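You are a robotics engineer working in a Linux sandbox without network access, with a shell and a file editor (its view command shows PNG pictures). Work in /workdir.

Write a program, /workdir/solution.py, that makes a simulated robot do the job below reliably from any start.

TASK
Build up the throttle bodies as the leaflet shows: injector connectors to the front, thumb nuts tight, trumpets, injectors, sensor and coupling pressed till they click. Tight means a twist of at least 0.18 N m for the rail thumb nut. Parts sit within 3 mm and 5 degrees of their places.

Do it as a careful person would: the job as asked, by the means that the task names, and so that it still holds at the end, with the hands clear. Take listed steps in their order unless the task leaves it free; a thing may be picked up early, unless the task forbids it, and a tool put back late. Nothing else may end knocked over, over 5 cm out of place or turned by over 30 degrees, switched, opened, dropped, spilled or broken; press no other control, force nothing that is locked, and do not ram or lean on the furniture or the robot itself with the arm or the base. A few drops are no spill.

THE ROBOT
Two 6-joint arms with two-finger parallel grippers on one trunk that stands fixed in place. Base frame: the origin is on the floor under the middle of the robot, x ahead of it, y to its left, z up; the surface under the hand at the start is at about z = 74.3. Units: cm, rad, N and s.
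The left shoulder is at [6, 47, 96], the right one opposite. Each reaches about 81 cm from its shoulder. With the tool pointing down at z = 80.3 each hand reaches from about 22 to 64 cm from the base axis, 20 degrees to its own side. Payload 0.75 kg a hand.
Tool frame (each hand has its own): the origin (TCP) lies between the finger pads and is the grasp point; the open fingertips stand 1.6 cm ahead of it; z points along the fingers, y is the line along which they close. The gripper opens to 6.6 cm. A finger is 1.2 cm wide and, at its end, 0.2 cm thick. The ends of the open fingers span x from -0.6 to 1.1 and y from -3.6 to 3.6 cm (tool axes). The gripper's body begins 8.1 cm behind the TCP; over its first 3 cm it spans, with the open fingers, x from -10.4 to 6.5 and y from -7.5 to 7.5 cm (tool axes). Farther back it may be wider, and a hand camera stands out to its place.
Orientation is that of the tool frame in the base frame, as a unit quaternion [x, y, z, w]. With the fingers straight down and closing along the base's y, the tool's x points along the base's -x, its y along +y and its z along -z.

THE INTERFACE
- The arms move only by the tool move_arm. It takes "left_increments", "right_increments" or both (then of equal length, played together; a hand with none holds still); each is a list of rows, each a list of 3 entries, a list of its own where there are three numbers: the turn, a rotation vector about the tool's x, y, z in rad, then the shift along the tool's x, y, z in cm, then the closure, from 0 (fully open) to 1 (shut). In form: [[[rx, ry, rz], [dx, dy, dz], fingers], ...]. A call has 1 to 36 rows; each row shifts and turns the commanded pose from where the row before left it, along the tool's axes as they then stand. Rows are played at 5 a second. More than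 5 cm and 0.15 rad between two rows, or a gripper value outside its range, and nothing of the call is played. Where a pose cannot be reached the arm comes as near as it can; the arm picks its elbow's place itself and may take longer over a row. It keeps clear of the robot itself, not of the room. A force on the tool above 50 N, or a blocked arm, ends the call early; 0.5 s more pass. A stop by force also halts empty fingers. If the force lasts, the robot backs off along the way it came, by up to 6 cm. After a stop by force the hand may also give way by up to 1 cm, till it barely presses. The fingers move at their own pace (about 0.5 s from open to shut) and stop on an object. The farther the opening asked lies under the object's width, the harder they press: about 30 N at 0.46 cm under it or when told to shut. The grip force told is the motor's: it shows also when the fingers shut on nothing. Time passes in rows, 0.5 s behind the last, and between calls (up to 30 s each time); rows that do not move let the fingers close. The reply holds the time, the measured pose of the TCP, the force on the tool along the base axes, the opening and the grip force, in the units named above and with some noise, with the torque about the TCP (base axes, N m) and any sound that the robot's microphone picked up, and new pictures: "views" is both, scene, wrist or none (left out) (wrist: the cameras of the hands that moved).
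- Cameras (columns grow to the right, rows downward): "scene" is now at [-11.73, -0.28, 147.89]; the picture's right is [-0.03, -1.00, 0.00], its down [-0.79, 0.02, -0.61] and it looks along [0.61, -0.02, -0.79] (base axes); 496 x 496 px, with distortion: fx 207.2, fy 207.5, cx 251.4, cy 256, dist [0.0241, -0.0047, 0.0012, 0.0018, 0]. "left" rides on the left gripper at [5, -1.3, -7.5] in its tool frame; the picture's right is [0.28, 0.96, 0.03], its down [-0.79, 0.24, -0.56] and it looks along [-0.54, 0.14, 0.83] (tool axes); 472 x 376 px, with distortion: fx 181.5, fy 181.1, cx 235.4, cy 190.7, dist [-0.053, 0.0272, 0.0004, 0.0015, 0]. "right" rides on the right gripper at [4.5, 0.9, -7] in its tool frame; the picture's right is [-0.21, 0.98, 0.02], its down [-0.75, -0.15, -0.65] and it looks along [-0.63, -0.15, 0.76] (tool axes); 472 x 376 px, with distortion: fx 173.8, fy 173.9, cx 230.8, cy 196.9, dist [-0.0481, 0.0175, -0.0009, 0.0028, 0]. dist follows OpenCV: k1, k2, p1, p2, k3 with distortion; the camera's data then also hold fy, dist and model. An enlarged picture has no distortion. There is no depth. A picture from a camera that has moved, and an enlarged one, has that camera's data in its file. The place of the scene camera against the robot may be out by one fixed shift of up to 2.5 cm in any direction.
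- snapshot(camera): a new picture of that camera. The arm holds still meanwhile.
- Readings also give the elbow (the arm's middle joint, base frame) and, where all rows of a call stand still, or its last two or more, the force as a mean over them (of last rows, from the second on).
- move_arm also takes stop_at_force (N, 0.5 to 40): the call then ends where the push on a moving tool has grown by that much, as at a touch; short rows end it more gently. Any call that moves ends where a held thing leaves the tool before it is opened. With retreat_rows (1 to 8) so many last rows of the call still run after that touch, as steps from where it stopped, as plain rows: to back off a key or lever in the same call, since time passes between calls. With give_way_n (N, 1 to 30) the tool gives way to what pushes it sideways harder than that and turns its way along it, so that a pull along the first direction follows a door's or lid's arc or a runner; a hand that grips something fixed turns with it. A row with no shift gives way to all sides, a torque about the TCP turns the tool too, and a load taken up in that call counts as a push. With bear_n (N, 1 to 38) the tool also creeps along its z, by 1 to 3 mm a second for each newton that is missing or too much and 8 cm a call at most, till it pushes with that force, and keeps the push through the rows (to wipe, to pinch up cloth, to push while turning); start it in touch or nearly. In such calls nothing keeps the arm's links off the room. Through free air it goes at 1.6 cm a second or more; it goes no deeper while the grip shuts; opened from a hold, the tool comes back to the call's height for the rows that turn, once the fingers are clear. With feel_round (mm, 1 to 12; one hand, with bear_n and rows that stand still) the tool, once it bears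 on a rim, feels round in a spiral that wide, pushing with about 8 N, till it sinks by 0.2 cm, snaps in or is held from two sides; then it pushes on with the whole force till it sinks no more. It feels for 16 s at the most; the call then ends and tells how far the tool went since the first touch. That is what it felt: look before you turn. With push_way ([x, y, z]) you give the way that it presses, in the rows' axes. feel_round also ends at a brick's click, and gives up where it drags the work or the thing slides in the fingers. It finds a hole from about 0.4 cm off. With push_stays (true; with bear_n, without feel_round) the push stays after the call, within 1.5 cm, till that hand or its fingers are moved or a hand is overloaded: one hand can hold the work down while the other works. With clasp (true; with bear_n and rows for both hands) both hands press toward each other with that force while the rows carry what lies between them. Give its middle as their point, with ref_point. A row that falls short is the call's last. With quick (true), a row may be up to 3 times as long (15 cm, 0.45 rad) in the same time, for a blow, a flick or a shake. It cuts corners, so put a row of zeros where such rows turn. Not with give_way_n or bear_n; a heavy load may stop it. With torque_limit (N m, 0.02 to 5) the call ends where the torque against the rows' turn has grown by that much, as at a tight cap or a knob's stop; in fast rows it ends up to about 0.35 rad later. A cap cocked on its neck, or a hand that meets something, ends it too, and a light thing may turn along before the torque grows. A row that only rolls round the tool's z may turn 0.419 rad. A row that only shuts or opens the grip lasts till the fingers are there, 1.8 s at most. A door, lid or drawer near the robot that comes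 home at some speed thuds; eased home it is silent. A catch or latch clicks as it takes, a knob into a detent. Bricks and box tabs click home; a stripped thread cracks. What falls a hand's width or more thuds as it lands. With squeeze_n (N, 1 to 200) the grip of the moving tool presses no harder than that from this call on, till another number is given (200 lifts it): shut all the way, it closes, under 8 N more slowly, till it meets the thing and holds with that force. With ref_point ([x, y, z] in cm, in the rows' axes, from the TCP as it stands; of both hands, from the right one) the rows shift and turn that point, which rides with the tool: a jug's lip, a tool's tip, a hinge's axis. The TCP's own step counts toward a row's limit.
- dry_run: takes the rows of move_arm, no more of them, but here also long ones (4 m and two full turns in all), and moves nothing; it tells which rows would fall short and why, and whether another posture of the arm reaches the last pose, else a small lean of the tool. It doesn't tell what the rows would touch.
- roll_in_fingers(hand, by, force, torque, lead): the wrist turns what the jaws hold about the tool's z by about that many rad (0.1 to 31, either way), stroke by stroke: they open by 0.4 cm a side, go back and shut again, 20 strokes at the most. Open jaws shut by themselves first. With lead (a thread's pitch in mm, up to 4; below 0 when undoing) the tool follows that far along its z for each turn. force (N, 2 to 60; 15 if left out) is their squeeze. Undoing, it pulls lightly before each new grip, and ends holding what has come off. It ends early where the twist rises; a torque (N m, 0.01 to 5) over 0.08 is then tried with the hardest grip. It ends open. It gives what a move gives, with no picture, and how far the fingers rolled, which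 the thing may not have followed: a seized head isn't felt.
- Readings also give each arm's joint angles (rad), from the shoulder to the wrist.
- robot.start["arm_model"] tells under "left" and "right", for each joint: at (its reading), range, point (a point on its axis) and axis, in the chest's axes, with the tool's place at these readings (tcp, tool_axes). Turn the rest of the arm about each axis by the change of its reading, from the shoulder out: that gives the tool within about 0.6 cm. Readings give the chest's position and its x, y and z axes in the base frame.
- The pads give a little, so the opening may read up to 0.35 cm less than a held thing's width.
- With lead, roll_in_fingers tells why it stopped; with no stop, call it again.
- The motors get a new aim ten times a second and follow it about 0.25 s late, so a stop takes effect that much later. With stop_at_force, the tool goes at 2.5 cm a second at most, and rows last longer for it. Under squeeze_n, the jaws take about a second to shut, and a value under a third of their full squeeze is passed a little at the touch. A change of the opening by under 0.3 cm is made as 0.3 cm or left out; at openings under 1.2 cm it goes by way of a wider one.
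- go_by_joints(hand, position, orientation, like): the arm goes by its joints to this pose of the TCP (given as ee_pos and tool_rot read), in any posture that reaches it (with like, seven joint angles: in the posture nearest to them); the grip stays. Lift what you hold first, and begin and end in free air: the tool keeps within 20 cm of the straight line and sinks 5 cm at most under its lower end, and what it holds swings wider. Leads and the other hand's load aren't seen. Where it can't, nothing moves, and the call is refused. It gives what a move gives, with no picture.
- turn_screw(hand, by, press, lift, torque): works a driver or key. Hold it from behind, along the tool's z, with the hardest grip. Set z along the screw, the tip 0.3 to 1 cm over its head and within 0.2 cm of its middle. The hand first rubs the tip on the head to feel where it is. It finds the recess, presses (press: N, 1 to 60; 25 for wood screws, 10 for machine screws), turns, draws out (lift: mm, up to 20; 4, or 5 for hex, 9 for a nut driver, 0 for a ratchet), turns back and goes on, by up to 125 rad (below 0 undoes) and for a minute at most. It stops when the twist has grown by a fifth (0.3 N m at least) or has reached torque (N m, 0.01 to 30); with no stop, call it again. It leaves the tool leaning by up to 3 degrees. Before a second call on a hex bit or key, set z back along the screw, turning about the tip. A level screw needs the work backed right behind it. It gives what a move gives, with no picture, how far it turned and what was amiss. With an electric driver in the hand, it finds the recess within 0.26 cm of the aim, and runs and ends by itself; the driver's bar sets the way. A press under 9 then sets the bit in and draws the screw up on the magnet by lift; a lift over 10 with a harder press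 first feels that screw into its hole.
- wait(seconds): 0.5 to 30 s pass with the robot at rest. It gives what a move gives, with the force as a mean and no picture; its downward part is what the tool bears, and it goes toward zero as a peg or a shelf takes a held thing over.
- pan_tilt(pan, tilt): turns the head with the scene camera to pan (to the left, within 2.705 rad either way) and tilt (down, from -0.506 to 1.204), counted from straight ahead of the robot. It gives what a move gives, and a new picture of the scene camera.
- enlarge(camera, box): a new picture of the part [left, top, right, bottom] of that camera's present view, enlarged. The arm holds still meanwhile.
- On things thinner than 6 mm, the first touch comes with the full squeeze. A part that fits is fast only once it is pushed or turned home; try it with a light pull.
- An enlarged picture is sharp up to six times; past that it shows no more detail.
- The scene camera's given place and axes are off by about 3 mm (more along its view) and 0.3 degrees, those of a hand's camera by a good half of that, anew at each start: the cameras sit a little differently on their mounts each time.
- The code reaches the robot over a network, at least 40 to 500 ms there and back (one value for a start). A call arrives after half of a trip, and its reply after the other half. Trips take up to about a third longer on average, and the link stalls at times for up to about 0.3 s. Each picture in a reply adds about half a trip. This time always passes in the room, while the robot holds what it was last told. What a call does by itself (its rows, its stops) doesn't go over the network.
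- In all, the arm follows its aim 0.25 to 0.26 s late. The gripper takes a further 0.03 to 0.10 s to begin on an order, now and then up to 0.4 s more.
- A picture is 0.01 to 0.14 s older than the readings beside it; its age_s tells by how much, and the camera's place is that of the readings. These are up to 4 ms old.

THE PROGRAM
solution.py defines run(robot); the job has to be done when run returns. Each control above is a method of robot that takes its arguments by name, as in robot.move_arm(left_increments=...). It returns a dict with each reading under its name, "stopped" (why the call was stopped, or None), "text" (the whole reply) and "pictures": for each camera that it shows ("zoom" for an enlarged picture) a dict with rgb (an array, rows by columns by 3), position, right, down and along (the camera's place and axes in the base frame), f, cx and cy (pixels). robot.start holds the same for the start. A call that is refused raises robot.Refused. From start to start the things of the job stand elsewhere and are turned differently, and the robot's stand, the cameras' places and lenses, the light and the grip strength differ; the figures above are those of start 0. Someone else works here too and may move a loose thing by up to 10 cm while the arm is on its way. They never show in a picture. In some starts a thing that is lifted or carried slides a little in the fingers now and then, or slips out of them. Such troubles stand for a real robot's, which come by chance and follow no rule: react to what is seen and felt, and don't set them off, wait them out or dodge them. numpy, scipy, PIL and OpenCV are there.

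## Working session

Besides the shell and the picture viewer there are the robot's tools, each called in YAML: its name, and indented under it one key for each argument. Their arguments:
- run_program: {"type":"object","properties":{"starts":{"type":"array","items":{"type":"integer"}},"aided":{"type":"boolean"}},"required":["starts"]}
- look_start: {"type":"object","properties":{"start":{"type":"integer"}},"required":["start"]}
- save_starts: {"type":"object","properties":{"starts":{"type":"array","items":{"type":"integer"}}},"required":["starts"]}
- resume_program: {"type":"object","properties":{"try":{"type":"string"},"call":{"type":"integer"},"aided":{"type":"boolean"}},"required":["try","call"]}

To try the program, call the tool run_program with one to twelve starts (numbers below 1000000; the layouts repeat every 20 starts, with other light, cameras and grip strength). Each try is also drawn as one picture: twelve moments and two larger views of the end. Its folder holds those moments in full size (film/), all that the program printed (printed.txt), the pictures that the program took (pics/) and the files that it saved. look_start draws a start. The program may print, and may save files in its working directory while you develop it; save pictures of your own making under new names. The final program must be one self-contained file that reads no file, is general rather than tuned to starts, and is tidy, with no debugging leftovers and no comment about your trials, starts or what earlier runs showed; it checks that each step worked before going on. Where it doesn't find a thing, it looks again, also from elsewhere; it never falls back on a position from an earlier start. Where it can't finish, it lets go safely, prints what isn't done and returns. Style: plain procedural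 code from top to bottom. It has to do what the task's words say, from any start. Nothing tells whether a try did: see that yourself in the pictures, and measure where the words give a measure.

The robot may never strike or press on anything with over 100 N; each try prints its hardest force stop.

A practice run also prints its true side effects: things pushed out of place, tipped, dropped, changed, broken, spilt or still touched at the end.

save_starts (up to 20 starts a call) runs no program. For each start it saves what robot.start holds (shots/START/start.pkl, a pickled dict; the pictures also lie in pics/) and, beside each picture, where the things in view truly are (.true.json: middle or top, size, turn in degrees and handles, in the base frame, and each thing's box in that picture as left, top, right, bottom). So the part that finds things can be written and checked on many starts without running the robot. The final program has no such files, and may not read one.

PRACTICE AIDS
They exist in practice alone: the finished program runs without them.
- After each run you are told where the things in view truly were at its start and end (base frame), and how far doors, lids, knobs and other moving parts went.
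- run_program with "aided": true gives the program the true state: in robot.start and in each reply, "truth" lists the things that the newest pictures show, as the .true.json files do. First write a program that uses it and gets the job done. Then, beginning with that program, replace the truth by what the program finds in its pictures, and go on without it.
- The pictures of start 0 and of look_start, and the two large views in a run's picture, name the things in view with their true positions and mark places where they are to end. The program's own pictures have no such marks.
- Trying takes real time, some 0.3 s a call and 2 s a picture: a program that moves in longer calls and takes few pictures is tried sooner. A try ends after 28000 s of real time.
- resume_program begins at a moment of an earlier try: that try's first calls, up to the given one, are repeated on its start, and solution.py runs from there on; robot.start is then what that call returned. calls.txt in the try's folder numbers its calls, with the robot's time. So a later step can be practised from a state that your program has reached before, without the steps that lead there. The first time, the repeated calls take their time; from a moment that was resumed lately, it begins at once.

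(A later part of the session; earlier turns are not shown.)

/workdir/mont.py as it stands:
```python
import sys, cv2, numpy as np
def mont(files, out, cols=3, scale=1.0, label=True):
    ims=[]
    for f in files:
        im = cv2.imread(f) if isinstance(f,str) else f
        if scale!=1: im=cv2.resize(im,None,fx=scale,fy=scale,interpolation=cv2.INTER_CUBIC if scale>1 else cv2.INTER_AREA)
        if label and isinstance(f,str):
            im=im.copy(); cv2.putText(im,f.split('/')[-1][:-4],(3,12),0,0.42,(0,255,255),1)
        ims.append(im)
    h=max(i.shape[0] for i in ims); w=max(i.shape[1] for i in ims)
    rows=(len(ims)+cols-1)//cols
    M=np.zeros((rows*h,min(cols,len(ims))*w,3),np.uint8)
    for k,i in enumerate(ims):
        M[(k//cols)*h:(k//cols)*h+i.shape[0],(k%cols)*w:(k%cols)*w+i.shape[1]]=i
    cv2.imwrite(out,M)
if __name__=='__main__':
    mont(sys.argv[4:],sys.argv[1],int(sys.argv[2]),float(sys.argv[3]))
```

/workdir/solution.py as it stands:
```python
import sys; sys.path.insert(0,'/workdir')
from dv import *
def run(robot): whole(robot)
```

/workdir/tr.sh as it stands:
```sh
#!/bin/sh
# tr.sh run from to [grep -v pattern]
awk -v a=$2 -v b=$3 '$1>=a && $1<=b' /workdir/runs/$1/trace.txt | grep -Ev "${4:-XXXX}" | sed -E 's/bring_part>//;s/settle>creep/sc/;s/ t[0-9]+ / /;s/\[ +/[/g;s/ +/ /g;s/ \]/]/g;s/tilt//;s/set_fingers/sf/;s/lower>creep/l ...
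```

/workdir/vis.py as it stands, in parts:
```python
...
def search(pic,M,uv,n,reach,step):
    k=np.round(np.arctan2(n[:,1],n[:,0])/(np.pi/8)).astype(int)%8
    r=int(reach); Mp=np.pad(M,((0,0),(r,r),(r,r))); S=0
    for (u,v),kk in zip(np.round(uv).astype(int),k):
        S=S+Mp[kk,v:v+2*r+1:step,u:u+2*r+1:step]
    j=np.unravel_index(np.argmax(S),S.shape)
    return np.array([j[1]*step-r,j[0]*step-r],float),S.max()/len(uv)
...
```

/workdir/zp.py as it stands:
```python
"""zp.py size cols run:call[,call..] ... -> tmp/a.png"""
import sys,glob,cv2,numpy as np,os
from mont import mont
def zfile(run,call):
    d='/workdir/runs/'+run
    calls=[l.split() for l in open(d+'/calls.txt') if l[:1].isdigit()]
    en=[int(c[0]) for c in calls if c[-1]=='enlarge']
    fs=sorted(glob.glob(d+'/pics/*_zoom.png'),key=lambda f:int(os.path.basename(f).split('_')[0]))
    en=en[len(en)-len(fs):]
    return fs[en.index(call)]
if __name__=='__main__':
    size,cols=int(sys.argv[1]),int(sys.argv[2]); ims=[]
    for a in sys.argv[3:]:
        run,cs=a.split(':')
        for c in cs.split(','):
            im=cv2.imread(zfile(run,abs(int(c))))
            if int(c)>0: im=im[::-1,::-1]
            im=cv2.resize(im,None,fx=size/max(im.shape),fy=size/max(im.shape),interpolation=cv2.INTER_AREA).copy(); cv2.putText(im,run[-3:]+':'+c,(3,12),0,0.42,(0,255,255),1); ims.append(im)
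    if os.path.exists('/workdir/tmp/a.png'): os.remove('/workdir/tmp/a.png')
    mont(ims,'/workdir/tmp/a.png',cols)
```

```bash
cd /workdir && ./tr.sh 042_start231 641 760 'sweep_ring>(sc|roll|draw|lo|relax|sf)|see_bank|inspect>travel' | cut -c1-110 | head -40; ./tr.sh 042_start233 770 830 'sweep_ring>(sc|roll|draw|lo|relax|sf)|see_bank|inspect>travel' | cut -c1-110 | head -24
```

```text
641 pick>creep r ring p[49.13 27.36 3.54] [-0.5 0.9] yaw89.5 F[11 0 -5] gap4.29 g0.0 T0.04 
643 insert>travel r ring p[-6.95 1.96 9.03] [0.5 -0.1] yaw179.8 F[1 2 3] gap4.29 g0.1 T0.02 
646 insert>sc r ring p[-6.76 1.83 7.72] [0.2 -0.1] yaw179.9 F[-4 -6 1] gap4.29 g0.1 T0.02 
647 insert>sc r ring p[-6.86 1.92 7.55] [0.4 -0.3] yaw-179.6 F[-4 -7 2] gap4.29 g0.1 T0.02 
648 insert>sc r ring p[-7.08 2.13 7.58] [0.9 -1.1] yaw179.9 F[8 13 -1] gap4.29 g0.0 T0.0 
649 insert>sc r ring p[-6.91 1.88 7.54] [0.5 -0.4] yaw179.8 F[3 6 -4] gap4.29 g0.0 T0.02 
650 insert>sc r ring p[-6.98 2.04 8.01] [1.1 -0.4] yaw179.8 F[1 2 -3] gap4.29 g0.0 T-0.03 
651 insert>draw_off>relax r ring p[-7.07 2.13 8.28] [1.2 -0.6] yaw180.0 F[-5 -10 0] gap4.29 g0.0 T0.0 
652 insert>draw_off>sf r - p[-7.17 1.8 8.6] [-16.7 4.3] yaw-15.0 F[-1 -1 1] gap0.95 g0.0 T0.05 
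653 insert>draw_off>creep r - p[-6.48 1.37 10.3] [-15.7 3.7] yaw-15.4 F[6 12 -3] gap0.95 g0.0 T0.01 
655 inspect>park>travel r - p[58.32 1.63 26.01] [-0.1 -0.4] yaw-110.5 F[3 -1 2] gap0.95 g0.0 T0.03 
658 SEE inspect l ring [-0.09 -0.2 -1.54 0.77 0.22 0.32] q 0.48
658 SITS ring [-6.74 1.94 5.9] [1.8 -0.2] -179.8
659 sweep_ring>glide l - p[-6.94 1.51 10.37] [0.6 1.2] yaw-144.0 F[-6 7 0] gap0.87 g0.0 T0.01 
660 sweep_ring>sc l - p[-7. 1.94 9.03] [1.1 0.2] yaw-143.5 F[-6 7 2] gap0.87 g0.1 T-0.02 
661 sweep_ring>sc l - p[-6.78 2.11 8.08] [1.2 0.7] yaw-143.5 F[-3 4 2] gap0.87 g0.0 T-0.02 
662 sweep_ring>sc l - p[-7.09 1.82 7.83] [0.5 -0.4] yaw-144.1 F[-6 7 1] gap0.87 g0.1 T0.03 
663 sweep_ring>sf l - p[-7.11 1.84 7.82] [0.4 -0.4] yaw-144.1 F[-3 4 -1] gap2.85 g0.2 T0.03 
677 SEE inspect l ring [0.04 0.02 -2.23 0.26 0.83 0.06] q 0.36
677 SITS ring [-6.95 2.06 5.21] [-0. 0.9] 89.6
678 sweep_ring>glide l - p[-6.86 0.29 10.91] [1.7 1.4] yaw-144.4 F[8 -9 -1] gap0.99 g0.0 T-0.01 
679 sweep_ring>sc l - p[-6.96 0.16 9.52] [1.1 0.3] yaw-143.8 F[0 -1 2] gap0.99 g0.1 T-0.06 
680 sweep_ring>sc l - p[-7.13 0.26 8.83] [0.6 0.2] yaw-143.6 F[-3 3 2] gap0.99 g0.0 T0.0 
681 sweep_ring>sc l - p[-6.88 0.43 8.08] [1.1 0.2] yaw-143.6 F[-1 1 2] gap0.99 g0.0 T-0.02 
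682 sweep_ring>sc l - p[-7.28 1.8 7.75] [2.3 0.8] yaw-143.7 F[-3 2 2] gap0.99 g0.0 T-0.02 
683 sweep_ring>sf l - p[-7.3 1.83 7.75] [2.2 0.9] yaw-143.7 F[-2 3 -1] gap2.89 g0.0 T-0.02 
697 SEE inspect l ring [0.01 0.04 -2.19 0.25 0.93 0.04] q 0.19
697 SITS ring [-6.97 2.04 5.25] [-0.2 1.1] 89.4
698 sweep_ring>glide l - p[-6.2 0.15 10.61] [1.3 1.1] yaw-144.3 F[4 -1 3] gap0.8 g0.0 T-0.03 
699 sweep_ring>sc l - p[-6.33 0.02 8.74] [0.7 -0.2] yaw-143.5 F[-3 3 2] gap0.8 g0.0 T-0.02 
700 sweep_ring>sc l - p[-6.2 0.3 9.37] [1.3 0.4] yaw-143.5 F[2 -4 -3] gap0.8 g0.1 T0.0 
701 sweep_ring>sc l - p[-6.03 0.47 9.27] [1.8 0.9] yaw-144.0 F[-2 2 3] gap0.8 g0.1 T0.03 
702 sweep_ring>sc l - p[-6.22 0.45 9.04] [1.5 0.5] yaw-144.0 F[-1 2 2] gap0.8 g0.1 T0.03 
703 sweep_ring>sc l - p[-6.29 0.4 7.97] [0.7 0.1] yaw-143.6 F[-2 3 1] gap0.8 g0.0 T-0.02 
704 sweep_ring>sc l - p[-7.37 1.75 7.71] [0.6 -0.1] yaw-143.6 F[-2 2 3] gap0.8 g0.1 T0.02 
705 sweep_ring>sc l - p[-7.27 1.85 7.71] [0.9 0.2] yaw-143.8 F[-4 4 2] gap0.8 g0.0 T0.05 
706 sweep_ring>sf l - p[-7.32 1.9 7.7] [0.8 0.3] yaw-143.8 F[-2 3 -1] gap2.93 g0.1 T0.02 
721 SEE inspect l ring [0.03 0.03 -2.11 -0.21 -0.36 -0.1] q 0.25
721 SITS ring [-6.97 2.06 5.33] [-0.7 -0.2] 89.3
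722 sweep_ring>glide l - p[-5.78 0.02 10.2] [0.9 0.3] yaw-143.8 F[-4 6 0] gap0.91 g0.2 T-0.02 
770 pick>creep r ring p[63. 7.89 3.92] [-1.9 -1.1] yaw91.5 F[0 0 -5] gap4.21 g0.0 T-0.09 
773 insert>travel r ring p[-6.84 2.02 8.97] [0.1 0.] yaw120.2 F[2 1 2] gap4.21 g0.2 T-0.03 
776 insert>sc r ring p[-6.79 1.95 7.78] [0.9 -0.2] yaw120.3 F[1 1 3] gap4.21 g0.0 T0.0 
777 insert>sc r ring p[-6.95 2.05 7.8] [1. -1.] yaw119.7 F[2 2 3] gap4.21 g0.0 T-0.05 
778 insert>draw_off>relax r ring p[-6.89 2.06 7.79] [0.9 -1.] yaw119.7 F[3 5 0] gap4.21 g0.0 T-0.02 
779 insert>draw_off>sf r - p[-7.9 1.03 8.16] [-12.8 10.] yaw-45.5 F[-2 -5 -1] gap0.86 g0.1 T0.01 
780 insert>draw_off>creep r - p[-7.43 0.84 10.96] [-12.7 9.9] yaw-45.6 F[4 7 -3] gap0.86 g0.1 T0.03 
782 inspect>park>travel r - p[58.44 4.19 25.23] [-0.7 -0.5] yaw-107.9 F[3 -1 3] gap0.86 g0.1 T0.01 
785 SEE inspect l ring [-0.13 0.24 -1.32 -1.45 -0.45 -0.31] q 0.28
785 SITS ring [-7.13 1.92 6.07] [-0.4 -1.5] 119.4
786 sweep_ring>glide l - p[-7.8 1.19 10.28] [0.4 2.6] yaw-140.7 F[0 0 3] gap0.94 g0.0 T-0.02 
787 sweep_ring>sc l - p[-7.69 0.99 8.99] [0.5 1.8] yaw-140.6 F[1 -1 3] gap0.94 g0.1 T-0.03 
788 sweep_ring>sc l - p[-7.72 1.01 7.82] [0.1 1.7] yaw-140.6 F[1 -1 4] gap0.94 g0.1 T0.02 
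789 sweep_ring>sc l - p[-7.34 1.79 7.66] [1.9 2.7] yaw-141.1 F[-1 1 3] gap0.94 g0.0 T0.04 
790 sweep_ring>sc l - p[-7.16 1.97 7.63] [2.4 3.2] yaw-140.8 F[-2 3 3] gap0.94 g0.1 T0.02 
791 sweep_ring>sc l - p[-7.16 1.96 7.63] [2.4 3.2] yaw-140.8 F[0 0 2] gap0.94 g0.2 T-0.01 
792 sweep_ring>sc l - p[-7.13 1.92 7.63] [1.9 3.7] yaw-140.8 F[-1 1 1] gap0.94 g0.1 T-0.04 
793 sweep_ring>sf l - p[-7.3 1.82 7.6] [1.5 3.4] yaw-140.9 F[-1 3 3] gap2.81 g0.0 T-0.02 
806 SEE inspect l ring [-0.77 0.48 1.22 -1.17 3.12 -0.11] q 0.1
806 SITS ring [-7.36 1.2 8.6] [-1.3 1.5] 92.2
807 sweep_ring>glide l - p[-6.21 3.36 10.55] [1.4 2.3] yaw-141.0 F[-6 7 1] gap0.97 g0.1 T-0.01 
808 sweep_ring>sc l - p[-6.28 3.19 9.09] [0.7 1.5] yaw-141.5 F[-4 6 2] gap0.97 g0.1 T-0.01 
809 sweep_ring>sc l - p[-6.23 3.11 7.96] [0.4 0.9] yaw-141.2 F[-5 7 2] gap0.97 g0.0 T0.01 
810 sweep_ring>sc l - p[-6.91 2.19 7.83] [-1.9 -0.9] yaw-141.1 F[-3 4 0] gap0.97 g0.1 T0.02 
```

```bash
cd /workdir && python3 zp.py 260 5 042_start231:642,645,658,677,697 042_start233:771,775,785,806,$(grep "SEE inspect" runs/042_start233/trace.txt | tail -1 | cut -d' ' -f1) 042_start231:$(grep "SEE see_loose . ring" runs/042_start231/trace.txt | sed -n 2p | cut -d' ' -f1),$(grep "SEE inspect" runs/042_start231/trace.txt | tail -1 | cut -d' ' -f1) 042_start233:$(grep "SEE see_loose . ring" runs/042_start233/trace.txt | sed -n 2p | cut -d' ' -f1)
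```

```text
(no output)
```

View /workdir/tmp/a.png

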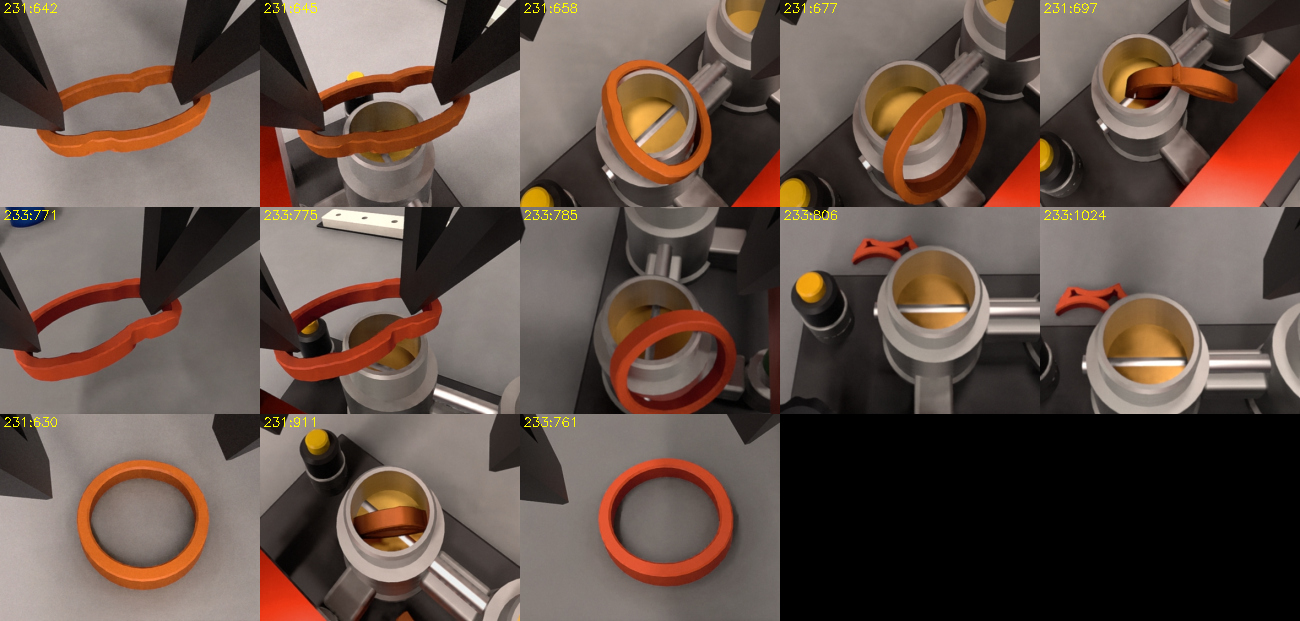

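```bash
cd /workdir; cat ringp.py | head -60; cat pm.py; for r in 031 032 033 034 035; do for d in runs/${r}_*; do echo $d $(ls $d | grep -v "^[mv]0" | tr '\n' ' ' | cut -c1-200); done; done; for r in 032 033 034 035; do cat runs/${r}_*/solution.py 2>/dev/null | tail -12 | cut -c1-220; done
```

```text
from dv import *
IMS=[]
def shot(h,tag,pt=None):
    im=zoom(h,apply(tool_pose(h),FINGERTIP) if pt is None else pt,3.6).rgb[::-1,::-1,::-1].copy(); cv2.putText(im,f'{tag} g{finger_gap(h)} {job.reply[h+"_gripper_force"]}',(5,25),0,.8,(0,255,0),2); cv2.imwrite(f'p{len(IMS):02d}.jpg',im); IMS.append(1)
def slow(h,gap,n,**k):
    arm=job.arms[h]; c0=arm.closure; arm.closure=float(1-gap/OPEN)
    lib.play({h:[[[0,0,0],[0,0,0],float(c)] for c in list(np.linspace(c0,arm.closure,n+1)[1:])+[arm.closure]]},**k)
def trial(h,r,lean,close,tag,dz=0,skip=0):
    arm=job.arms[h]; P=shift(*r.pose[:3,3]); tree=surroundings(r); L=[]
    for q in range(0,360,15):
      for side in(1,-1):
        g=turn(z=q*DEG)@shift(0,side*2.26*job.scale,.15+.5*np.sin(lean*DEG))@pointing(0,lean*DEG)@shift(*-FINGERTIP)
        L.append((posture_cost(h,P@g,1.8,tree,{}),g))
    L.sort(key=lambda x:x[0]); c,g=L[skip]
    if c==np.inf: print('none',tag); return
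    note('TRIAL',tag,lean)
    try:
        arm.closure=1-4.5/OPEN; back=unit(UP-(P@g)[:3,2])
        lib.travel(h,backed_off(h,P@g,5*back)); lib.see_loose(h,r); P=shift(*r.pose[:3,3]); r.pose=P; arm.closure=1-1.8/OPEN
        lib.settle(h,shift(*3*back)@P@g,within=.3,slack=.6); lib.settle(h,shift(*back)@P@g,within=.2,slack=.3); lib.settle(h,P@g,within=.15)
        lib.lower(h,P,g); lib.relax(h)
        if dz: lib.creep(h,shift(z=dz)@tool_pose(h))
        c=apply(inverse(tool_pose(h)),P[:3,3]); pt=lambda:apply(tool_pose(h),c)
        shot(h,f'{tag} {lean}',pt()); close(h); shot(h,'shut',pt())
        lib.creep(h,shift(z=3)@tool_pose(h)); T=tool_pose(h); shot(h,'up',pt())
        lib.glide(h,shift(0,0,6)@T,pace=4); lib.glide(h,T,pace=4); shot(h,'up2',pt())
        lib.glide(h,shift(z=-2.3)@tool_pose(h)); lib.set_fingers(h,1.8,squeeze_n=200); shot(h,'open',pt())
        lib.glide(h,shift(z=4)@tool_pose(h)); job.robot.wait(seconds=3); shot(h,'after',P[:3,3])
    except Trouble as e: note('PRINT',e); lib.recover(h)
def trial2(h,r,lean,gap,skip=0):
    arm=job.arms[h]; P=shift(*r.pose[:3,3]); tree=surroundings(r); L=[]
    for q in range(0,360,15):
        g=turn(z=q*DEG)@shift(0,0,.15+.5*np.sin(lean*DEG))@pointing(0,lean*DEG)@shift(*-FINGERTIP)
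        L.append((posture_cost(h,P@g,4,tree,{}),g))
    L.sort(key=lambda x:x[0]); c,g=L[skip]
    if c==np.inf: print('none',gap); return
    note('TRIAL',gap,lean)
    try:
        arm.closure=1-4.5/OPEN; back=unit(UP-(P@g)[:3,2])
        lib.travel(h,backed_off(h,P@g,5*back)); lib.see_loose(h,r); P=shift(*r.pose[:3,3]); r.pose=P; arm.closure=1-1.2/OPEN
        lib.settle(h,shift(*3*back)@P@g,within=.3,slack=.6); lib.settle(h,shift(*back)@P@g,within=.2,slack=.3); lib.settle(h,P@g,within=.15)
        lib.lower(h,P,g); lib.relax(h)
        slow(h,gap*job.scale,8); shot(h,f'{gap} {lean}')
        lib.creep(h,shift(z=3)@tool_pose(h)); T=tool_pose(h)
        lib.glide(h,shift(0,0,6)@T,pace=4); lib.glide(h,T,pace=4); shot(h,'up2')
        lib.glide(h,shift(z=-2.3)@tool_pose(h)); lib.set_fingers(h,1.2)
        lib.glide(h,shift(z=4)@tool_pose(h)); shot(h,'after',P[:3,3])
    except Trouble as e: note('PRINT',e); lib.recover(h)
import cv2,glob,sys,os,numpy as np
n=int(sys.argv[1]); L=[]
for r in sys.argv[2:]:
    L+=[cv2.resize(cv2.imread(f),(1700//max(n,6),1355//max(n,6)),interpolation=cv2.INTER_AREA) for f in sorted(glob.glob(f'runs/{r}/p??.jpg'))]
    L+=[L[0]*0]*(-len(L)%n)
cv2.imwrite('tmp/a.png',np.vstack([np.hstack(L[i:i+n]) for i in range(0,len(L),n)]))
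runs/031_start103 film film.png pics printed.txt solution.py
runs/031_start104 film film.png pics printed.txt solution.py
runs/031_start115 film film.png pics printed.txt solution.py
runs/031_start116 film film.png pics printed.txt solution.py
runs/032_start103 calls.txt film film.png log.pkl pics printed.txt solution.py trace.txt
runs/032_start104 calls.txt film film.png log.pkl pics printed.txt solution.py trace.txt
runs/032_start115 calls.txt film film.png log.pkl pics printed.txt solution.py trace.txt
runs/032_start116 calls.txt film film.png log.pkl pics printed.txt solution.py trace.txt
runs/033_start103 calls.txt film film.png log.pkl p00.jpg p01.jpg p02.jpg p03.jpg p04.jpg p05.jpg p06.jpg p07.jpg p08.jpg p09.jpg p10.jpg p11.jpg p12.jpg p13.jpg p14.jpg p15.jpg p16.jpg p17.jpg pics printed.txt solutio
runs/033_start115 calls.txt film film.png log.pkl p00.jpg p01.jpg p02.jpg p03.jpg p04.jpg p05.jpg p06.jpg p07.jpg p08.jpg p09.jpg p10.jpg p11.jpg pics printed.txt solution.py trace.txt
runs/034_start115 calls.txt film film.png p00.jpg p01.jpg p02.jpg p03.jpg p04.jpg p05.jpg p06.jpg p07.jpg p08.jpg p09.jpg p10.jpg p11.jpg p12.jpg p13.jpg p14.jpg p15.jpg p16.jpg p17.jpg p18.jpg p19.jpg p20.jpg p21.jpg
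runs/035_start115 calls.txt film film.png p00.jpg p01.jpg p02.jpg p03.jpg p04.jpg p05.jpg p06.jpg p07.jpg p08.jpg p09.jpg p10.jpg p11.jpg p12.jpg p13.jpg p14.jpg p15.jpg p16.jpg p17.jpg pics printed.txt solution.py tra
            c,r,P,g,t=best; r.pose=P
            note('TRIAL',gap,lean,off,t.get('yaw'))
            try: lib.pick(r,'right',g)
            except Trouble as e: note('PRINT',e)
            a=job.arms['right']
            if a.load:
                P=shift(*P[:2,3],job.table); 
                lib.glide('right',shift(z=-2.)@tool_pose('right'))
                lib.lower('right',shift(z=-.6)@tool_pose('right'),np.eye(4)); r.pose=shift(*held_pose('right')[:2,3],job.table); lib.draw_off('right',1.8)
            else:
                lib.set_fingers('right',2); lib.glide('right',shift(z=4)@tool_pose('right'))
    lib.park('right'); mark('end')
                lib.travel(h,backed_off(h,P@g,5*back)); lib.see_loose(h,r); P=shift(*r.pose[:3,3]); r.pose=P
                lib.settle(h,shift(*3*back)@P@g,within=.3,slack=.6); lib.settle(h,shift(*back)@P@g,within=.2,slack=.3); lib.settle(h,P@g,within=.15)
                lib.lower(h,P,g); lib.relax(h)
                def shot(tag):
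                    im=zoom(h,apply(tool_pose(h),FINGERTIP),3.6).rgb[::-1,::-1,::-1].copy(); cv2.putText(im,f'{tag} {gap} {lean} g{finger_gap(h)}',(5,25),0,.8,(0,255,0),2); cv2.imwrite(f'p{len(ims):02d}.jpg',im); ims.app
                lib.set_fingers(h,gap*job.scale); shot('shut')
                lib.creep(h,shift(z=3)@tool_pose(h)); T=tool_pose(h)
                lib.glide(h,shift(0,0,6)@T,pace=4); lib.glide(h,T,pace=4); shot('up')
                lib.glide(h,shift(z=-2.3)@tool_pose(h)); lib.set_fingers(h,5.8); shot('open')
                lib.glide(h,shift(z=4)@tool_pose(h))
            except Trouble as e: note('PRINT',e); lib.recover(h)
    lib.park(h); mark('end'); print(job.scale)
import sys; sys.path.insert(0,'/workdir')
from ringp import *
def run(robot):
    robot=resume(robot,'033_start115','-2'); lib.survey(); h='right'; R=of('ring')
    W=[('sq2',lambda h:lib.set_fingers(h,0,squeeze_n=2)),('slow.25',lambda h:slow(h,.25,14)),('slow0',lambda h:slow(h,0,16))]
    for k,lean in enumerate((0,16)):
        for r,(tag,f) in zip(R,W): trial(h,r,lean,f,tag,skip=2*k)
    lib.park(h)
import sys; sys.path.insert(0,'/workdir')
from ringp import *
def run(robot):
    robot=resume(robot,'033_start115','-2'); lib.survey(); h='right'; R=of('ring')
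    for k,lean in enumerate((0,24)):
        for r,gap in zip(R*2,(3.8,4.2,4.6,5.0)): trial2(h,r,lean,gap,skip=2*k)
    lib.park(h)
```

```bash
cd /workdir && rm tmp/a.png; python3 - <<'E'
import cv2,glob,numpy as np
L=[cv2.resize(cv2.imread(f),(180,143),interpolation=cv2.INTER_AREA) for f in sorted(glob.glob('runs/035_start115/p??.jpg'))]
F=sorted(glob.glob('runs/034_start115/p??.jpg')); L+=[cv2.resize(cv2.imread(f),(180,143),interpolation=cv2.INTER_AREA) for i,f in enumerate(F) if i%6 in(1,3,5)]
L+=[L[0]*0]*(-len(L)%9)
F=sorted(glob.glob('runs/033_start115/p??.jpg'))[:9]+sorted(glob.glob('runs/033_start103/p??.jpg'))[:9]; L+=[cv2.resize(cv2.imread(f),(180,143),interpolation=cv2.INTER_AREA) for f in F]
cv2.imwrite('tmp/a.png',np.vstack([np.hstack(L[i:i+9]) for i in range(0,len(L),9)]))
E
```

```text
(no output)
```

View /workdir/tmp/a.png

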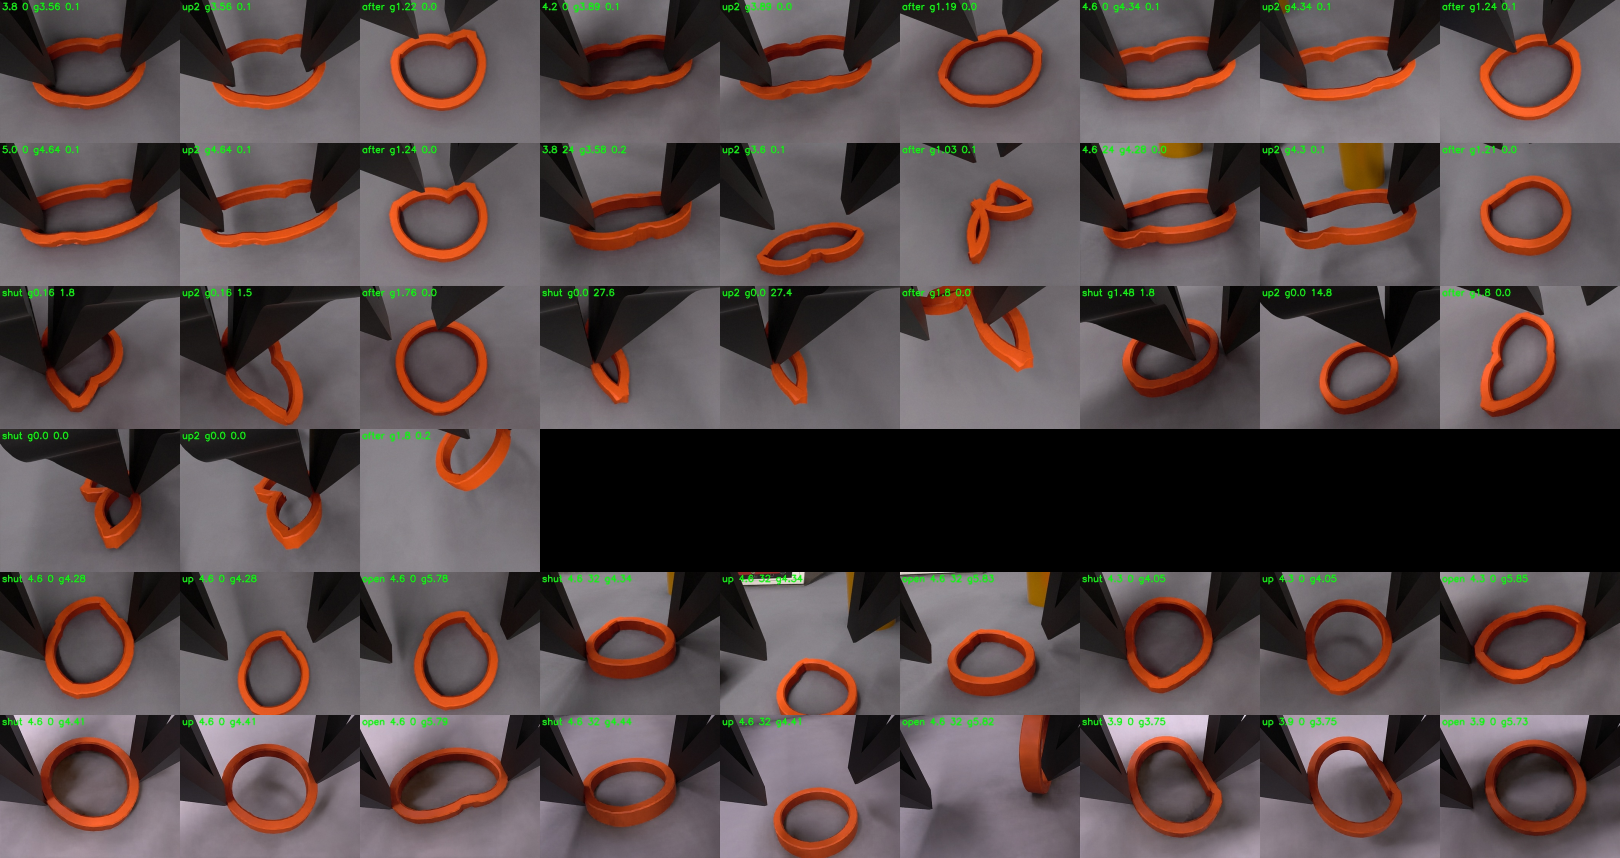

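```bash
cd /workdir && ./tr.sh 042_start231 663 674 | cut -c1-110; ./tr.sh 042_start236 584 632 'see_bank|inspect>|survey' | cut -c1-110 | sed -n '9,30p'; python3 - <<'E'
import re,glob,numpy as np
for d in sorted(glob.glob('/workdir/runs/0[34][692]_*/trace.txt')):
    L=open(d).read().split('\n'); out=[]
    for i,l in enumerate(L):
        if re.search(r'insert>draw_off>relax . ring',l):
            p=lambda l:np.array(re.search(r'p\[(.*?)\]',l).group(1).split(),float); out.append('| %s off %.2f z%.1f'%(l.split()[0],np.linalg.norm((p(l)-p(L[i+1]))[:2]),p(L[i+1])[2]))
        if 'sweep_ring>glide' in l and out: out.append('S')
    if out: print(d.split('/')[3],' '.join(out)[:150])
E
```

```text
663 sweep_ring>sf l - p[-7.11 1.84 7.82] [0.4 -0.4] yaw-144.1 F[-3 4 -1] gap2.85 g0.2 T0.03 
664 sweep_ring>lo l - p[-7.25 1.84 7.46] [-0.1 -0.5] yaw-143.6 F[-7 8 2] gap2.85 g0.1 T-0.01 
665 sweep_ring>lo l - p[-7.15 1.68 7.21] [-0.1 -0.6] yaw-143.7 F[-6 7 4] gap2.85 g0.1 T-0.02 
666 sweep_ring>lo l - p[-7.1 1.72 6.95] [-0.1 -0.6] yaw-143.7 F[-6 6 4] gap2.81 g0.0 T-0.02 
667 sweep_ring>lo l - p[-7.08 1.73 6.9] [-0.2 -0.7] yaw-143.7 F[-10 8 8] gap2.81 g0.1 T0.04 
668 sweep_ring>relax l - p[-7.08 1.63 6.87] [-0.6 -0.4] yaw-143.9 F[3 -4 0] gap2.85 g0.0 T-0.03 
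669 sweep_ring>roll l - p[-6.55 1.94 6.99] [-0.3 -0.1] yaw-4.4 F[3 -4 -1] gap2.85 g0.1 T-0.05 
670 sweep_ring>roll l - p[-6.83 2.05 6.91] [-0.6 -0.4] yaw81.7 F[3 -4 -2] gap2.85 g0.0 T0.03 
671 sweep_ring>roll l - p[-7.06 1.56 6.95] [-0.5 -0.4] yaw-142.6 F[1 -2 -1] gap2.85 g0.1 T-0.04 
672 sweep_ring>draw_off>relax l - p[-7.01 1.49 6.94] [-0.5 -0.3] yaw-142.7 F[5 -6 -1] gap2.85 g0.0 T0.0 
673 sweep_ring>draw_off>sf l - p[-7.05 1.52 6.94] [-0.6 -0.2] yaw-142.8 F[6 -7 -1] gap2.36 g0.1 T0.07 
674 sweep_ring>draw_off>creep l - p[-7.03 1.53 10.8] [0.5 0.8] yaw-142.8 F[2 -3 -3] gap2.36 g0.0 T0.01 
599 SEE inspect l ring [-0.29 -0.16 -1.26 2.34 -0.04 1.23] q 0.49
599 SITS ring [-7.05 1.82 6.37] [4.9 -1.6] 91.2
600 sweep_ring>glide l - p[-7.6 1.47 10.6] [0.1 1.] yaw-143.1 F[0 -1 3] gap0.86 g0.0 T-0.02 
601 sweep_ring>sc l - p[-7.14 1.33 9.24] [0.6 0.8] yaw-143.1 F[0 -1 3] gap0.86 g0.0 T0.0 
602 sweep_ring>sc l - p[-7.24 1.24 8.04] [-0.1 0.4] yaw-143.4 F[-2 1 1] gap0.86 g0.0 T0.02 
603 sweep_ring>sc l - p[-7.33 1.81 7.92] [0.4 0.7] yaw-143.1 F[-1 0 2] gap0.86 g0.1 T0.03 
604 sweep_ring>sc l - p[-7.44 1.98 7.94] [0.1 1.1] yaw-143.2 F[-1 1 2] gap0.86 g0.1 T-0.02 
605 sweep_ring>sf l - p[-7.45 1.96 7.91] [0.1 1.1] yaw-143.2 F[-4 5 1] gap2.97 g0.1 T0.05 
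606 sweep_ring>lo l - p[-7.29 2.08 7.76] [0.6 1.] yaw-143.3 F[1 -3 3] gap2.97 g0.1 T-0.02 
607 sweep_ring>lo l - p[-7.32 2.04 7.64] [0.9 0.6] yaw-143.0 F[-2 2 4] gap2.97 g0.0 T0.01 
608 sweep_ring>lo l - p[-7.33 2.05 7.63] [0.8 0.7] yaw-142.9 F[0 0 7] gap2.97 g0.4 T0.01 
609 sweep_ring>lo l - p[-7.32 2.06 7.65] [0.4 1.3] yaw-143.0 F[0 -1 13] gap2.97 g0.0 T0.04 
610 sweep_ring>relax l - p[-7.32 2.06 7.67] [0.3 1.3] yaw-143.0 F[4 -4 3] gap2.97 g0.3 T-0.01 
611 sweep_ring>roll l - p[-7.07 2.34 7.66] [0. 1.5] yaw-7.3 F[2 -3 0] gap2.97 g0.1 T-0.03 
612 sweep_ring>roll l - p[-7.28 2.65 7.67] [0.1 1.5] yaw78.5 F[5 -5 0] gap2.97 g0.1 T0.03 
613 sweep_ring>roll l - p[-7.61 2.18 7.66] [0.1 1.4] yaw-144.9 F[-1 1 -1] gap2.97 g0.0 T-0.01 
614 sweep_ring>draw_off>relax l - p[-7.62 2.19 7.66] [0. 1.5] yaw-144.9 F[0 -2 -1] gap2.97 g0.2 T0.05 
615 sweep_ring>draw_off>sf l - p[-7.63 2.2 7.66] [0. 1.5] yaw-144.9 F[1 -1 -1] gap2.38 g0.1 T0.02 
616 sweep_ring>draw_off>creep l - p[-7.71 2.24 11.18] [1.3 2.7] yaw-144.8 F[7 -9 -3] gap2.38 g0.0 T-0.01 
619 SEE inspect l ring [-0.09 -0.1 -1.55 0.19 0.15 -0.02] q 0.92
619 SITS ring [-7.1 2.03 6.08] [0.7 -0.] 88.9
619 MARK 8
036_start115 | 149 off 0.21 z8.3 | 181 off 0.27 z8.4 | 210 off 0.14 z8.0
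039_start200 | 775 off 0.19 z8.5 S | 824 off 1.29 z8.7 S S | 905 off 0.40 z8.6 S
039_start207 | 839 off 0.25 z8.5 S | 894 off 0.08 z8.3 S | 945 off 0.08 z8.2 S
039_start211 | 816 off 0.28 z8.5 S | 866 off 0.06 z8.0 S
039_start217 | 935 off 0.20 z8.7 S | 1050 off 0.84 z8.7
042_start224 | 650 off 0.10 z8.2 | 678 off 0.62 z8.2 S | 725 off 0.33 z8.3Traceback (most recent call last):
  File "<stdin>", line 6, in <module>
  File "<stdin>", line 6, in <lambda>
AttributeError: 'NoneType' object has no attribute 'group'
```

```bash
cd /workdir && grep -n "MARK" runs/042_start226/trace.txt | cut -d: -f2 | tr '\n' ' '; n=$(grep "MARK 1$" runs/042_start226/trace.txt | cut -d' ' -f1); ./tr.sh 042_start226 $n $((n+62)) 'see_bank|inspect>|survey|>sc|press|relax|draw_off>creep' | cut -c1-125 | sed 's/injector/inj/' | head -52
```

```text
53 MARK -2 275 MARK -1 312 MARK 0 363 MARK 1 674 MARK 2 363 SEE inspect r inj [-0. -0.01 -1.64 0.12 0.19 5.04] q 0.79
363 SITS inj [6.87 -3.13 2.17] [0.3 0.6] 0.8
363 MARK 1
369 pick>grip>travel l - p[-8.41 21.75 9.4] [10.8 18.8] yaw-122.0 F[3 -2 2] gap4.5 g0.2 T-0.03 
370 SEE see_loose l inj [-0.39 0.28 -0.26 0.12 0.19 -3.27] q 0.71
371 grip>sc l - p[-8.05 21.39 7.03] [12.5 16.6] yaw-125.2 F[-6 4 2] gap2.4 g0.0 T-0.01 
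372 grip>sc l - p[-7.97 21.75 7.16] [12.7 17.6] yaw-125.4 F[12 -9 -2] gap2.4 g0.1 T0.01 
373 grip>sc l - p[-8. 22.04 5.73] [12.9 17.8] yaw-125.7 F[-2 1 2] gap2.4 g0.0 T0.0 
374 grip>sc l - p[-8. 22.26 4.34] [12.6 18.4] yaw-126.0 F[-5 4 1] gap2.4 g0.1 T0.02 
375 grip>sc l - p[-7.73 22.48 4.5] [13.3 19.] yaw-125.5 F[3 -2 2] gap2.4 g0.1 T-0.04 
376 grip>sc l - p[-7.78 22.32 4.24] [13.2 18.5] yaw-125.3 F[2 -1 2] gap2.4 g0.0 T-0.05 
377 pick>grip>sf l - p[-7.71 22.27 4.31] [13.4 18.3] yaw-125.3 F[0 0 5] gap0.7 g33.0 T-0.02 
378 pick>creep l inj p[-8.28 21.82 1.88] [1.1 0.5] yaw-5.1 F[3 -2 -4] gap0.7 g33.3 T0.02 
379 SEE see_load l inj [0.03 -0.14 -0.06 -0.31 0.43 1.47] q 0.71
380 insert>travel l inj p[-0.04 -3.14 5.23] [-0.6 -0.2] yaw-0.3 F[1 -1 3] gap0.7 g33.2 T0.08 
382 SEE see_load l inj [0.06 -0.37 0.38 -0.49 0.36 0.84] q 0.37
383 SEE see_load l inj [0.97 -0.65 0.08 -19.38 -29.77 -2.23] q 0.54
384 insert>glide l inj p[-0.16 -2.99 5.31] [-0.8 -0.8] yaw0.3 F[-9 15 -1] gap0.7 g32.7 T0.02 
386 SEE see_load l inj [0.11 -0.01 -0.01 1.05 -1.8 5.41] q 0.5
387 SEE see_load l inj [0.08 -0.01 -0.03 0.46 -0.66 2.17] q 0.45
388 insert>glide l inj p[-0.07 -3.09 5.19] [-0.8 -0.8] yaw0.4 F[-9 14 -2] gap0.7 g32.9 T-0.01 
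390 SEE see_load l inj [-0. -0.01 0.08 -0.28 0.13 -0.68] q 0.49
391 SEE see_load l inj [-0.03 -0. 0.13 -0.28 0.4 -1.03] q 0.52
392 insert>sc l inj p[0.01 -3.16 3.93] [-0.3 -0.3] yaw-0.1 F[-2 3 2] gap0.7 g32.6 T-0.03 
393 seek>lo l inj p[0.13 -3.16 3.7] [-0.8 -0.] yaw-0.0 F[-2 3 2] gap0.7 g32.7 T-0.07 
394 seek>lo l inj p[-0.11 -3.15 3.24] [0.1 -0.] yaw-0.1 F[-9 14 0] gap0.7 g33.1 T0.01 
395 seek>lo l inj p[-0.08 -3.13 3.19] [0. -0.1] yaw0.0 F[-8 12 2] gap0.7 g32.8 T-0.08 
396 seek>lo l inj p[0.11 -3.04 2.75] [-0.4 -0.3] yaw0.3 F[2 -3 3] gap0.7 g33.1 T-0.03 
397 seek>lo l inj p[-0. -3.12 2.31] [-0.2 0.1] yaw0.0 F[-8 13 1] gap0.7 g33.4 T0.04 
398 EVENT move_arm {'heard': 'snap'} 
398 seek>lo l inj p[0.05 -3.07 2.2] [-0.2 -0.1] yaw0.1 F[6 -8 9] gap0.7 g33.2 T-0.01 snap
400 insert>draw_off>sf l - p[-0.01 -3.15 6.2] [-5.9 -11.4] yaw-124.0 F[-2 3 0] gap2.4 g0.1 T-0.01 
406 SEE inspect r inj [0.1 -0.02 -1.62 -0.14 0.55 10.67] q 0.7
406 SITS inj [-0.06 -3.08 2.19] [-0.2 0.6] 10.7
407 push_home>sc r - p[0.23 -3.45 7.42] [-0.6 0.3] yaw-66.2 F[-1 -3 2] gap2.2 g0.0 T0.02 
408 push_home>sc r - p[-0.25 -3.05 7.44] [-1.9 1.3] yaw-66.4 F[7 12 -2] gap2.2 g0.1 T0.04 
409 push_home>sc r - p[0.04 -3.04 7.58] [-1.6 0.7] yaw-66.5 F[2 4 -4] gap2.2 g0.1 T0.02 
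410 push_home>sc r - p[0.04 -3.03 7.58] [-1.6 0.7] yaw-66.6 F[1 1 -2] gap2.2 g0.1 T0.01 
411 push_home>sc r - p[-0.11 -2.96 7.59] [-2. 0.9] yaw-66.5 F[6 9 -2] gap2.2 g0.0 T0.0 
412 push_home>sc r - p[-0.11 -3.01 6.44] [-1.3 1.2] yaw-66.5 F[-1 -2 3] gap2.2 g0.0 T0.01 
413 push_home>sc r - p[-0.08 -3.14 6.2] [-1.1 1.] yaw-66.5 F[0 1 2] gap2.2 g0.0 T0.05 
414 push_home>sc r - p[-0.15 -3.12 6.22] [-1.7 0.4] yaw-66.6 F[-1 1 3] gap2.2 g0.1 T0.02 
415 push_home>sc r - p[-0.13 -3.02 6.21] [-1.4 0.6] yaw-66.6 F[2 3 3] gap2.2 g0.1 T0.01 
416 push_home>sf r - p[-0.07 -2.99 6.19] [-1.3 0.7] yaw-66.5 F[-3 -4 2] gap0.68 g32.4 T-0.02 
417 SEE see_load r inj [0.03 0. -0.05 -0.03 -0.03 0.31] q 0.6
418 push_home>roll r inj p[-0.09 -3.02 2.11] [-0.1 0.7] yaw0.7 F[1 1 2] gap0.68 g33.4 T0.13 
419 SEE see_load r inj [-0.03 0.03 0.05 -0.3 0.07 -4.73] q 0.48
420 SEE see_load r inj [-0.03 0.02 0.05 -0.13 -0.09 -3.39] q 0.56
421 push_home>roll r inj p[-0.06 -3.04 2.16] [-0.2 0.5] yaw-1.4 F[0 1 4] gap0.68 g32.9 T-0.12 
422 SEE see_load r inj [-0. -0. -0.01 -0.12 0.07 -1.75] q 0.46
423 SEE see_load r inj [-0.01 -0.01 -0.01 -0.16 0.34 -1.13] q 0.55
424 push_home>roll r inj p[-0.03 -3.08 2.15] [-0.4 0.8] yaw0.3 F[-1 0 4] gap0.68 g33.4 T-0.1 
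```

```bash
cd /workdir && ./tr.sh 042_start226 425 560 'see_bank|inspect>|survey|>sc|press|relax|draw_off|SEE inspect|>sf' | sed -E 's/injector/inj/;s/p\[.*yaw/yaw/;s/F\[.*gap/gap/;s/SEE see_load r inj \[[^ ]+ [^ ]+ [^ ]+ [^ ]+ [^ ]+/L/;s/push_home>//' | cut -c1-50 | tr '\n' ';' | cut -c1-1800; rm tmp/a.png; python3 mont.py tmp/a.png 5 0.55 runs/042_start226/v0{379,383,391,406,417,420,423}.jpg $(ls runs/042_start226/v0*.jpg | tail -3)
```

```text
425 L -0.73] q 0.51;426 L -0.64] q 0.55;433 SITS inj [-0.05 -3.07 2.22] [-0.1 0.4] 17.3;434 sc r - yaw-66.6 gap2.18 g0.1 T0.04 ;435 sc r - yaw-66.4 gap2.18 g0.1 T0.0 ;436 sc r - yaw-66.4 gap2.18 g0.0 T0.02 ;437 sc r - yaw-66.3 gap2.18 g0.2 T0.01 ;438 sc r - yaw-66.3 gap2.18 g0.1 T0.02 ;439 sf r - yaw-66.3 gap0.67 g32.5 T0.02 ;440 L -0.1] q 0.62;441 roll r inj yaw0.4 gap0.7 g32.1 T0.08 ;442 L -1.52] q 0.45;443 L 1.46] q 0.51;444 roll r inj yaw0.1 gap0.7 g33.2 T0.11 ;445 L -1.52] q 0.49;446 L -0.78] q 0.51;447 roll r inj yaw-1.4 gap0.7 g33.8 T-0.07 ;448 L -1.21] q 0.5;449 L -1.16] q 0.49;450 roll r inj yaw-0.2 gap0.7 g33.0 T-0.1 ;457 SITS inj [-0.05 -3.08 2.23] [-0.1 0.5] 17.1;458 sc r - yaw-66.2 gap2.2 g0.1 T0.0 ;459 sc r - yaw-66.4 gap2.2 g0.0 T0.04 ;460 sc r - yaw-66.7 gap2.2 g0.0 T-0.02 ;461 sc r - yaw-66.7 gap2.2 g0.0 T0.0 ;462 sc r - yaw-66.7 gap2.2 g0.1 T0.0 ;463 sc r - yaw-66.4 gap2.2 g0.0 T0.01 ;464 sc r - yaw-66.3 gap2.2 g0.1 T0.01 ;465 sf r - yaw-66.3 gap0.68 g33.0 T0.01 ;466 L 0.39] q 0.66;467 roll r inj yaw0.6 gap0.7 g32.2 T0.13 ;468 L 1.14] q 0.47;469 L -0.95] q 0.54;476 SITS inj [-0.06 -3.07 2.21] [-0.2 0.5] 17.0;477 sc r - yaw-66.2 gap2.2 g0.0 T-0.01 ;478 sc r - yaw-66.4 gap2.2 g0.1 T0.05 ;479 sc r - yaw-66.9 gap2.2 g0.0 T0.01 ;480 sc r - yaw-66.2 gap2.2 g0.1 T0.0 ;481 sc r - yaw-66.3 gap2.2 g0.0 T-0.01 ;482 sc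 r - yaw-66.7 gap2.2 g0.0 T0.04 ;483 sf r - yaw-66.7 gap0.68 g32.8 T0.01 ;484 L -0.03] q 0.66;485 roll r inj yaw0.4 gap0.7 g32.9 T0.09 ;486 L -0.1] q 0.51;487 L 0.52] q 0.53;494 SITS inj [-0.06 -3.07 2.23] [-0.1 0.3] 17.2;495 sc r - yaw-66.5 gap2.2 g0.0 T-0.01 ;496 sc r - yaw-66.5 gap2.2 g0.0 T-0.01 ;497 sc r - yaw-66.5 gap2.2 g0.0 T0.02 ;498 sc r - yaw-66.4 gap2.2 g0.0 T0.02 ;499 sc r - yaw-66.7 gap2.2 g0.2 T-0.02 ;500 sc r - yaw-66.7 gap2.2 g0.1 T-
```

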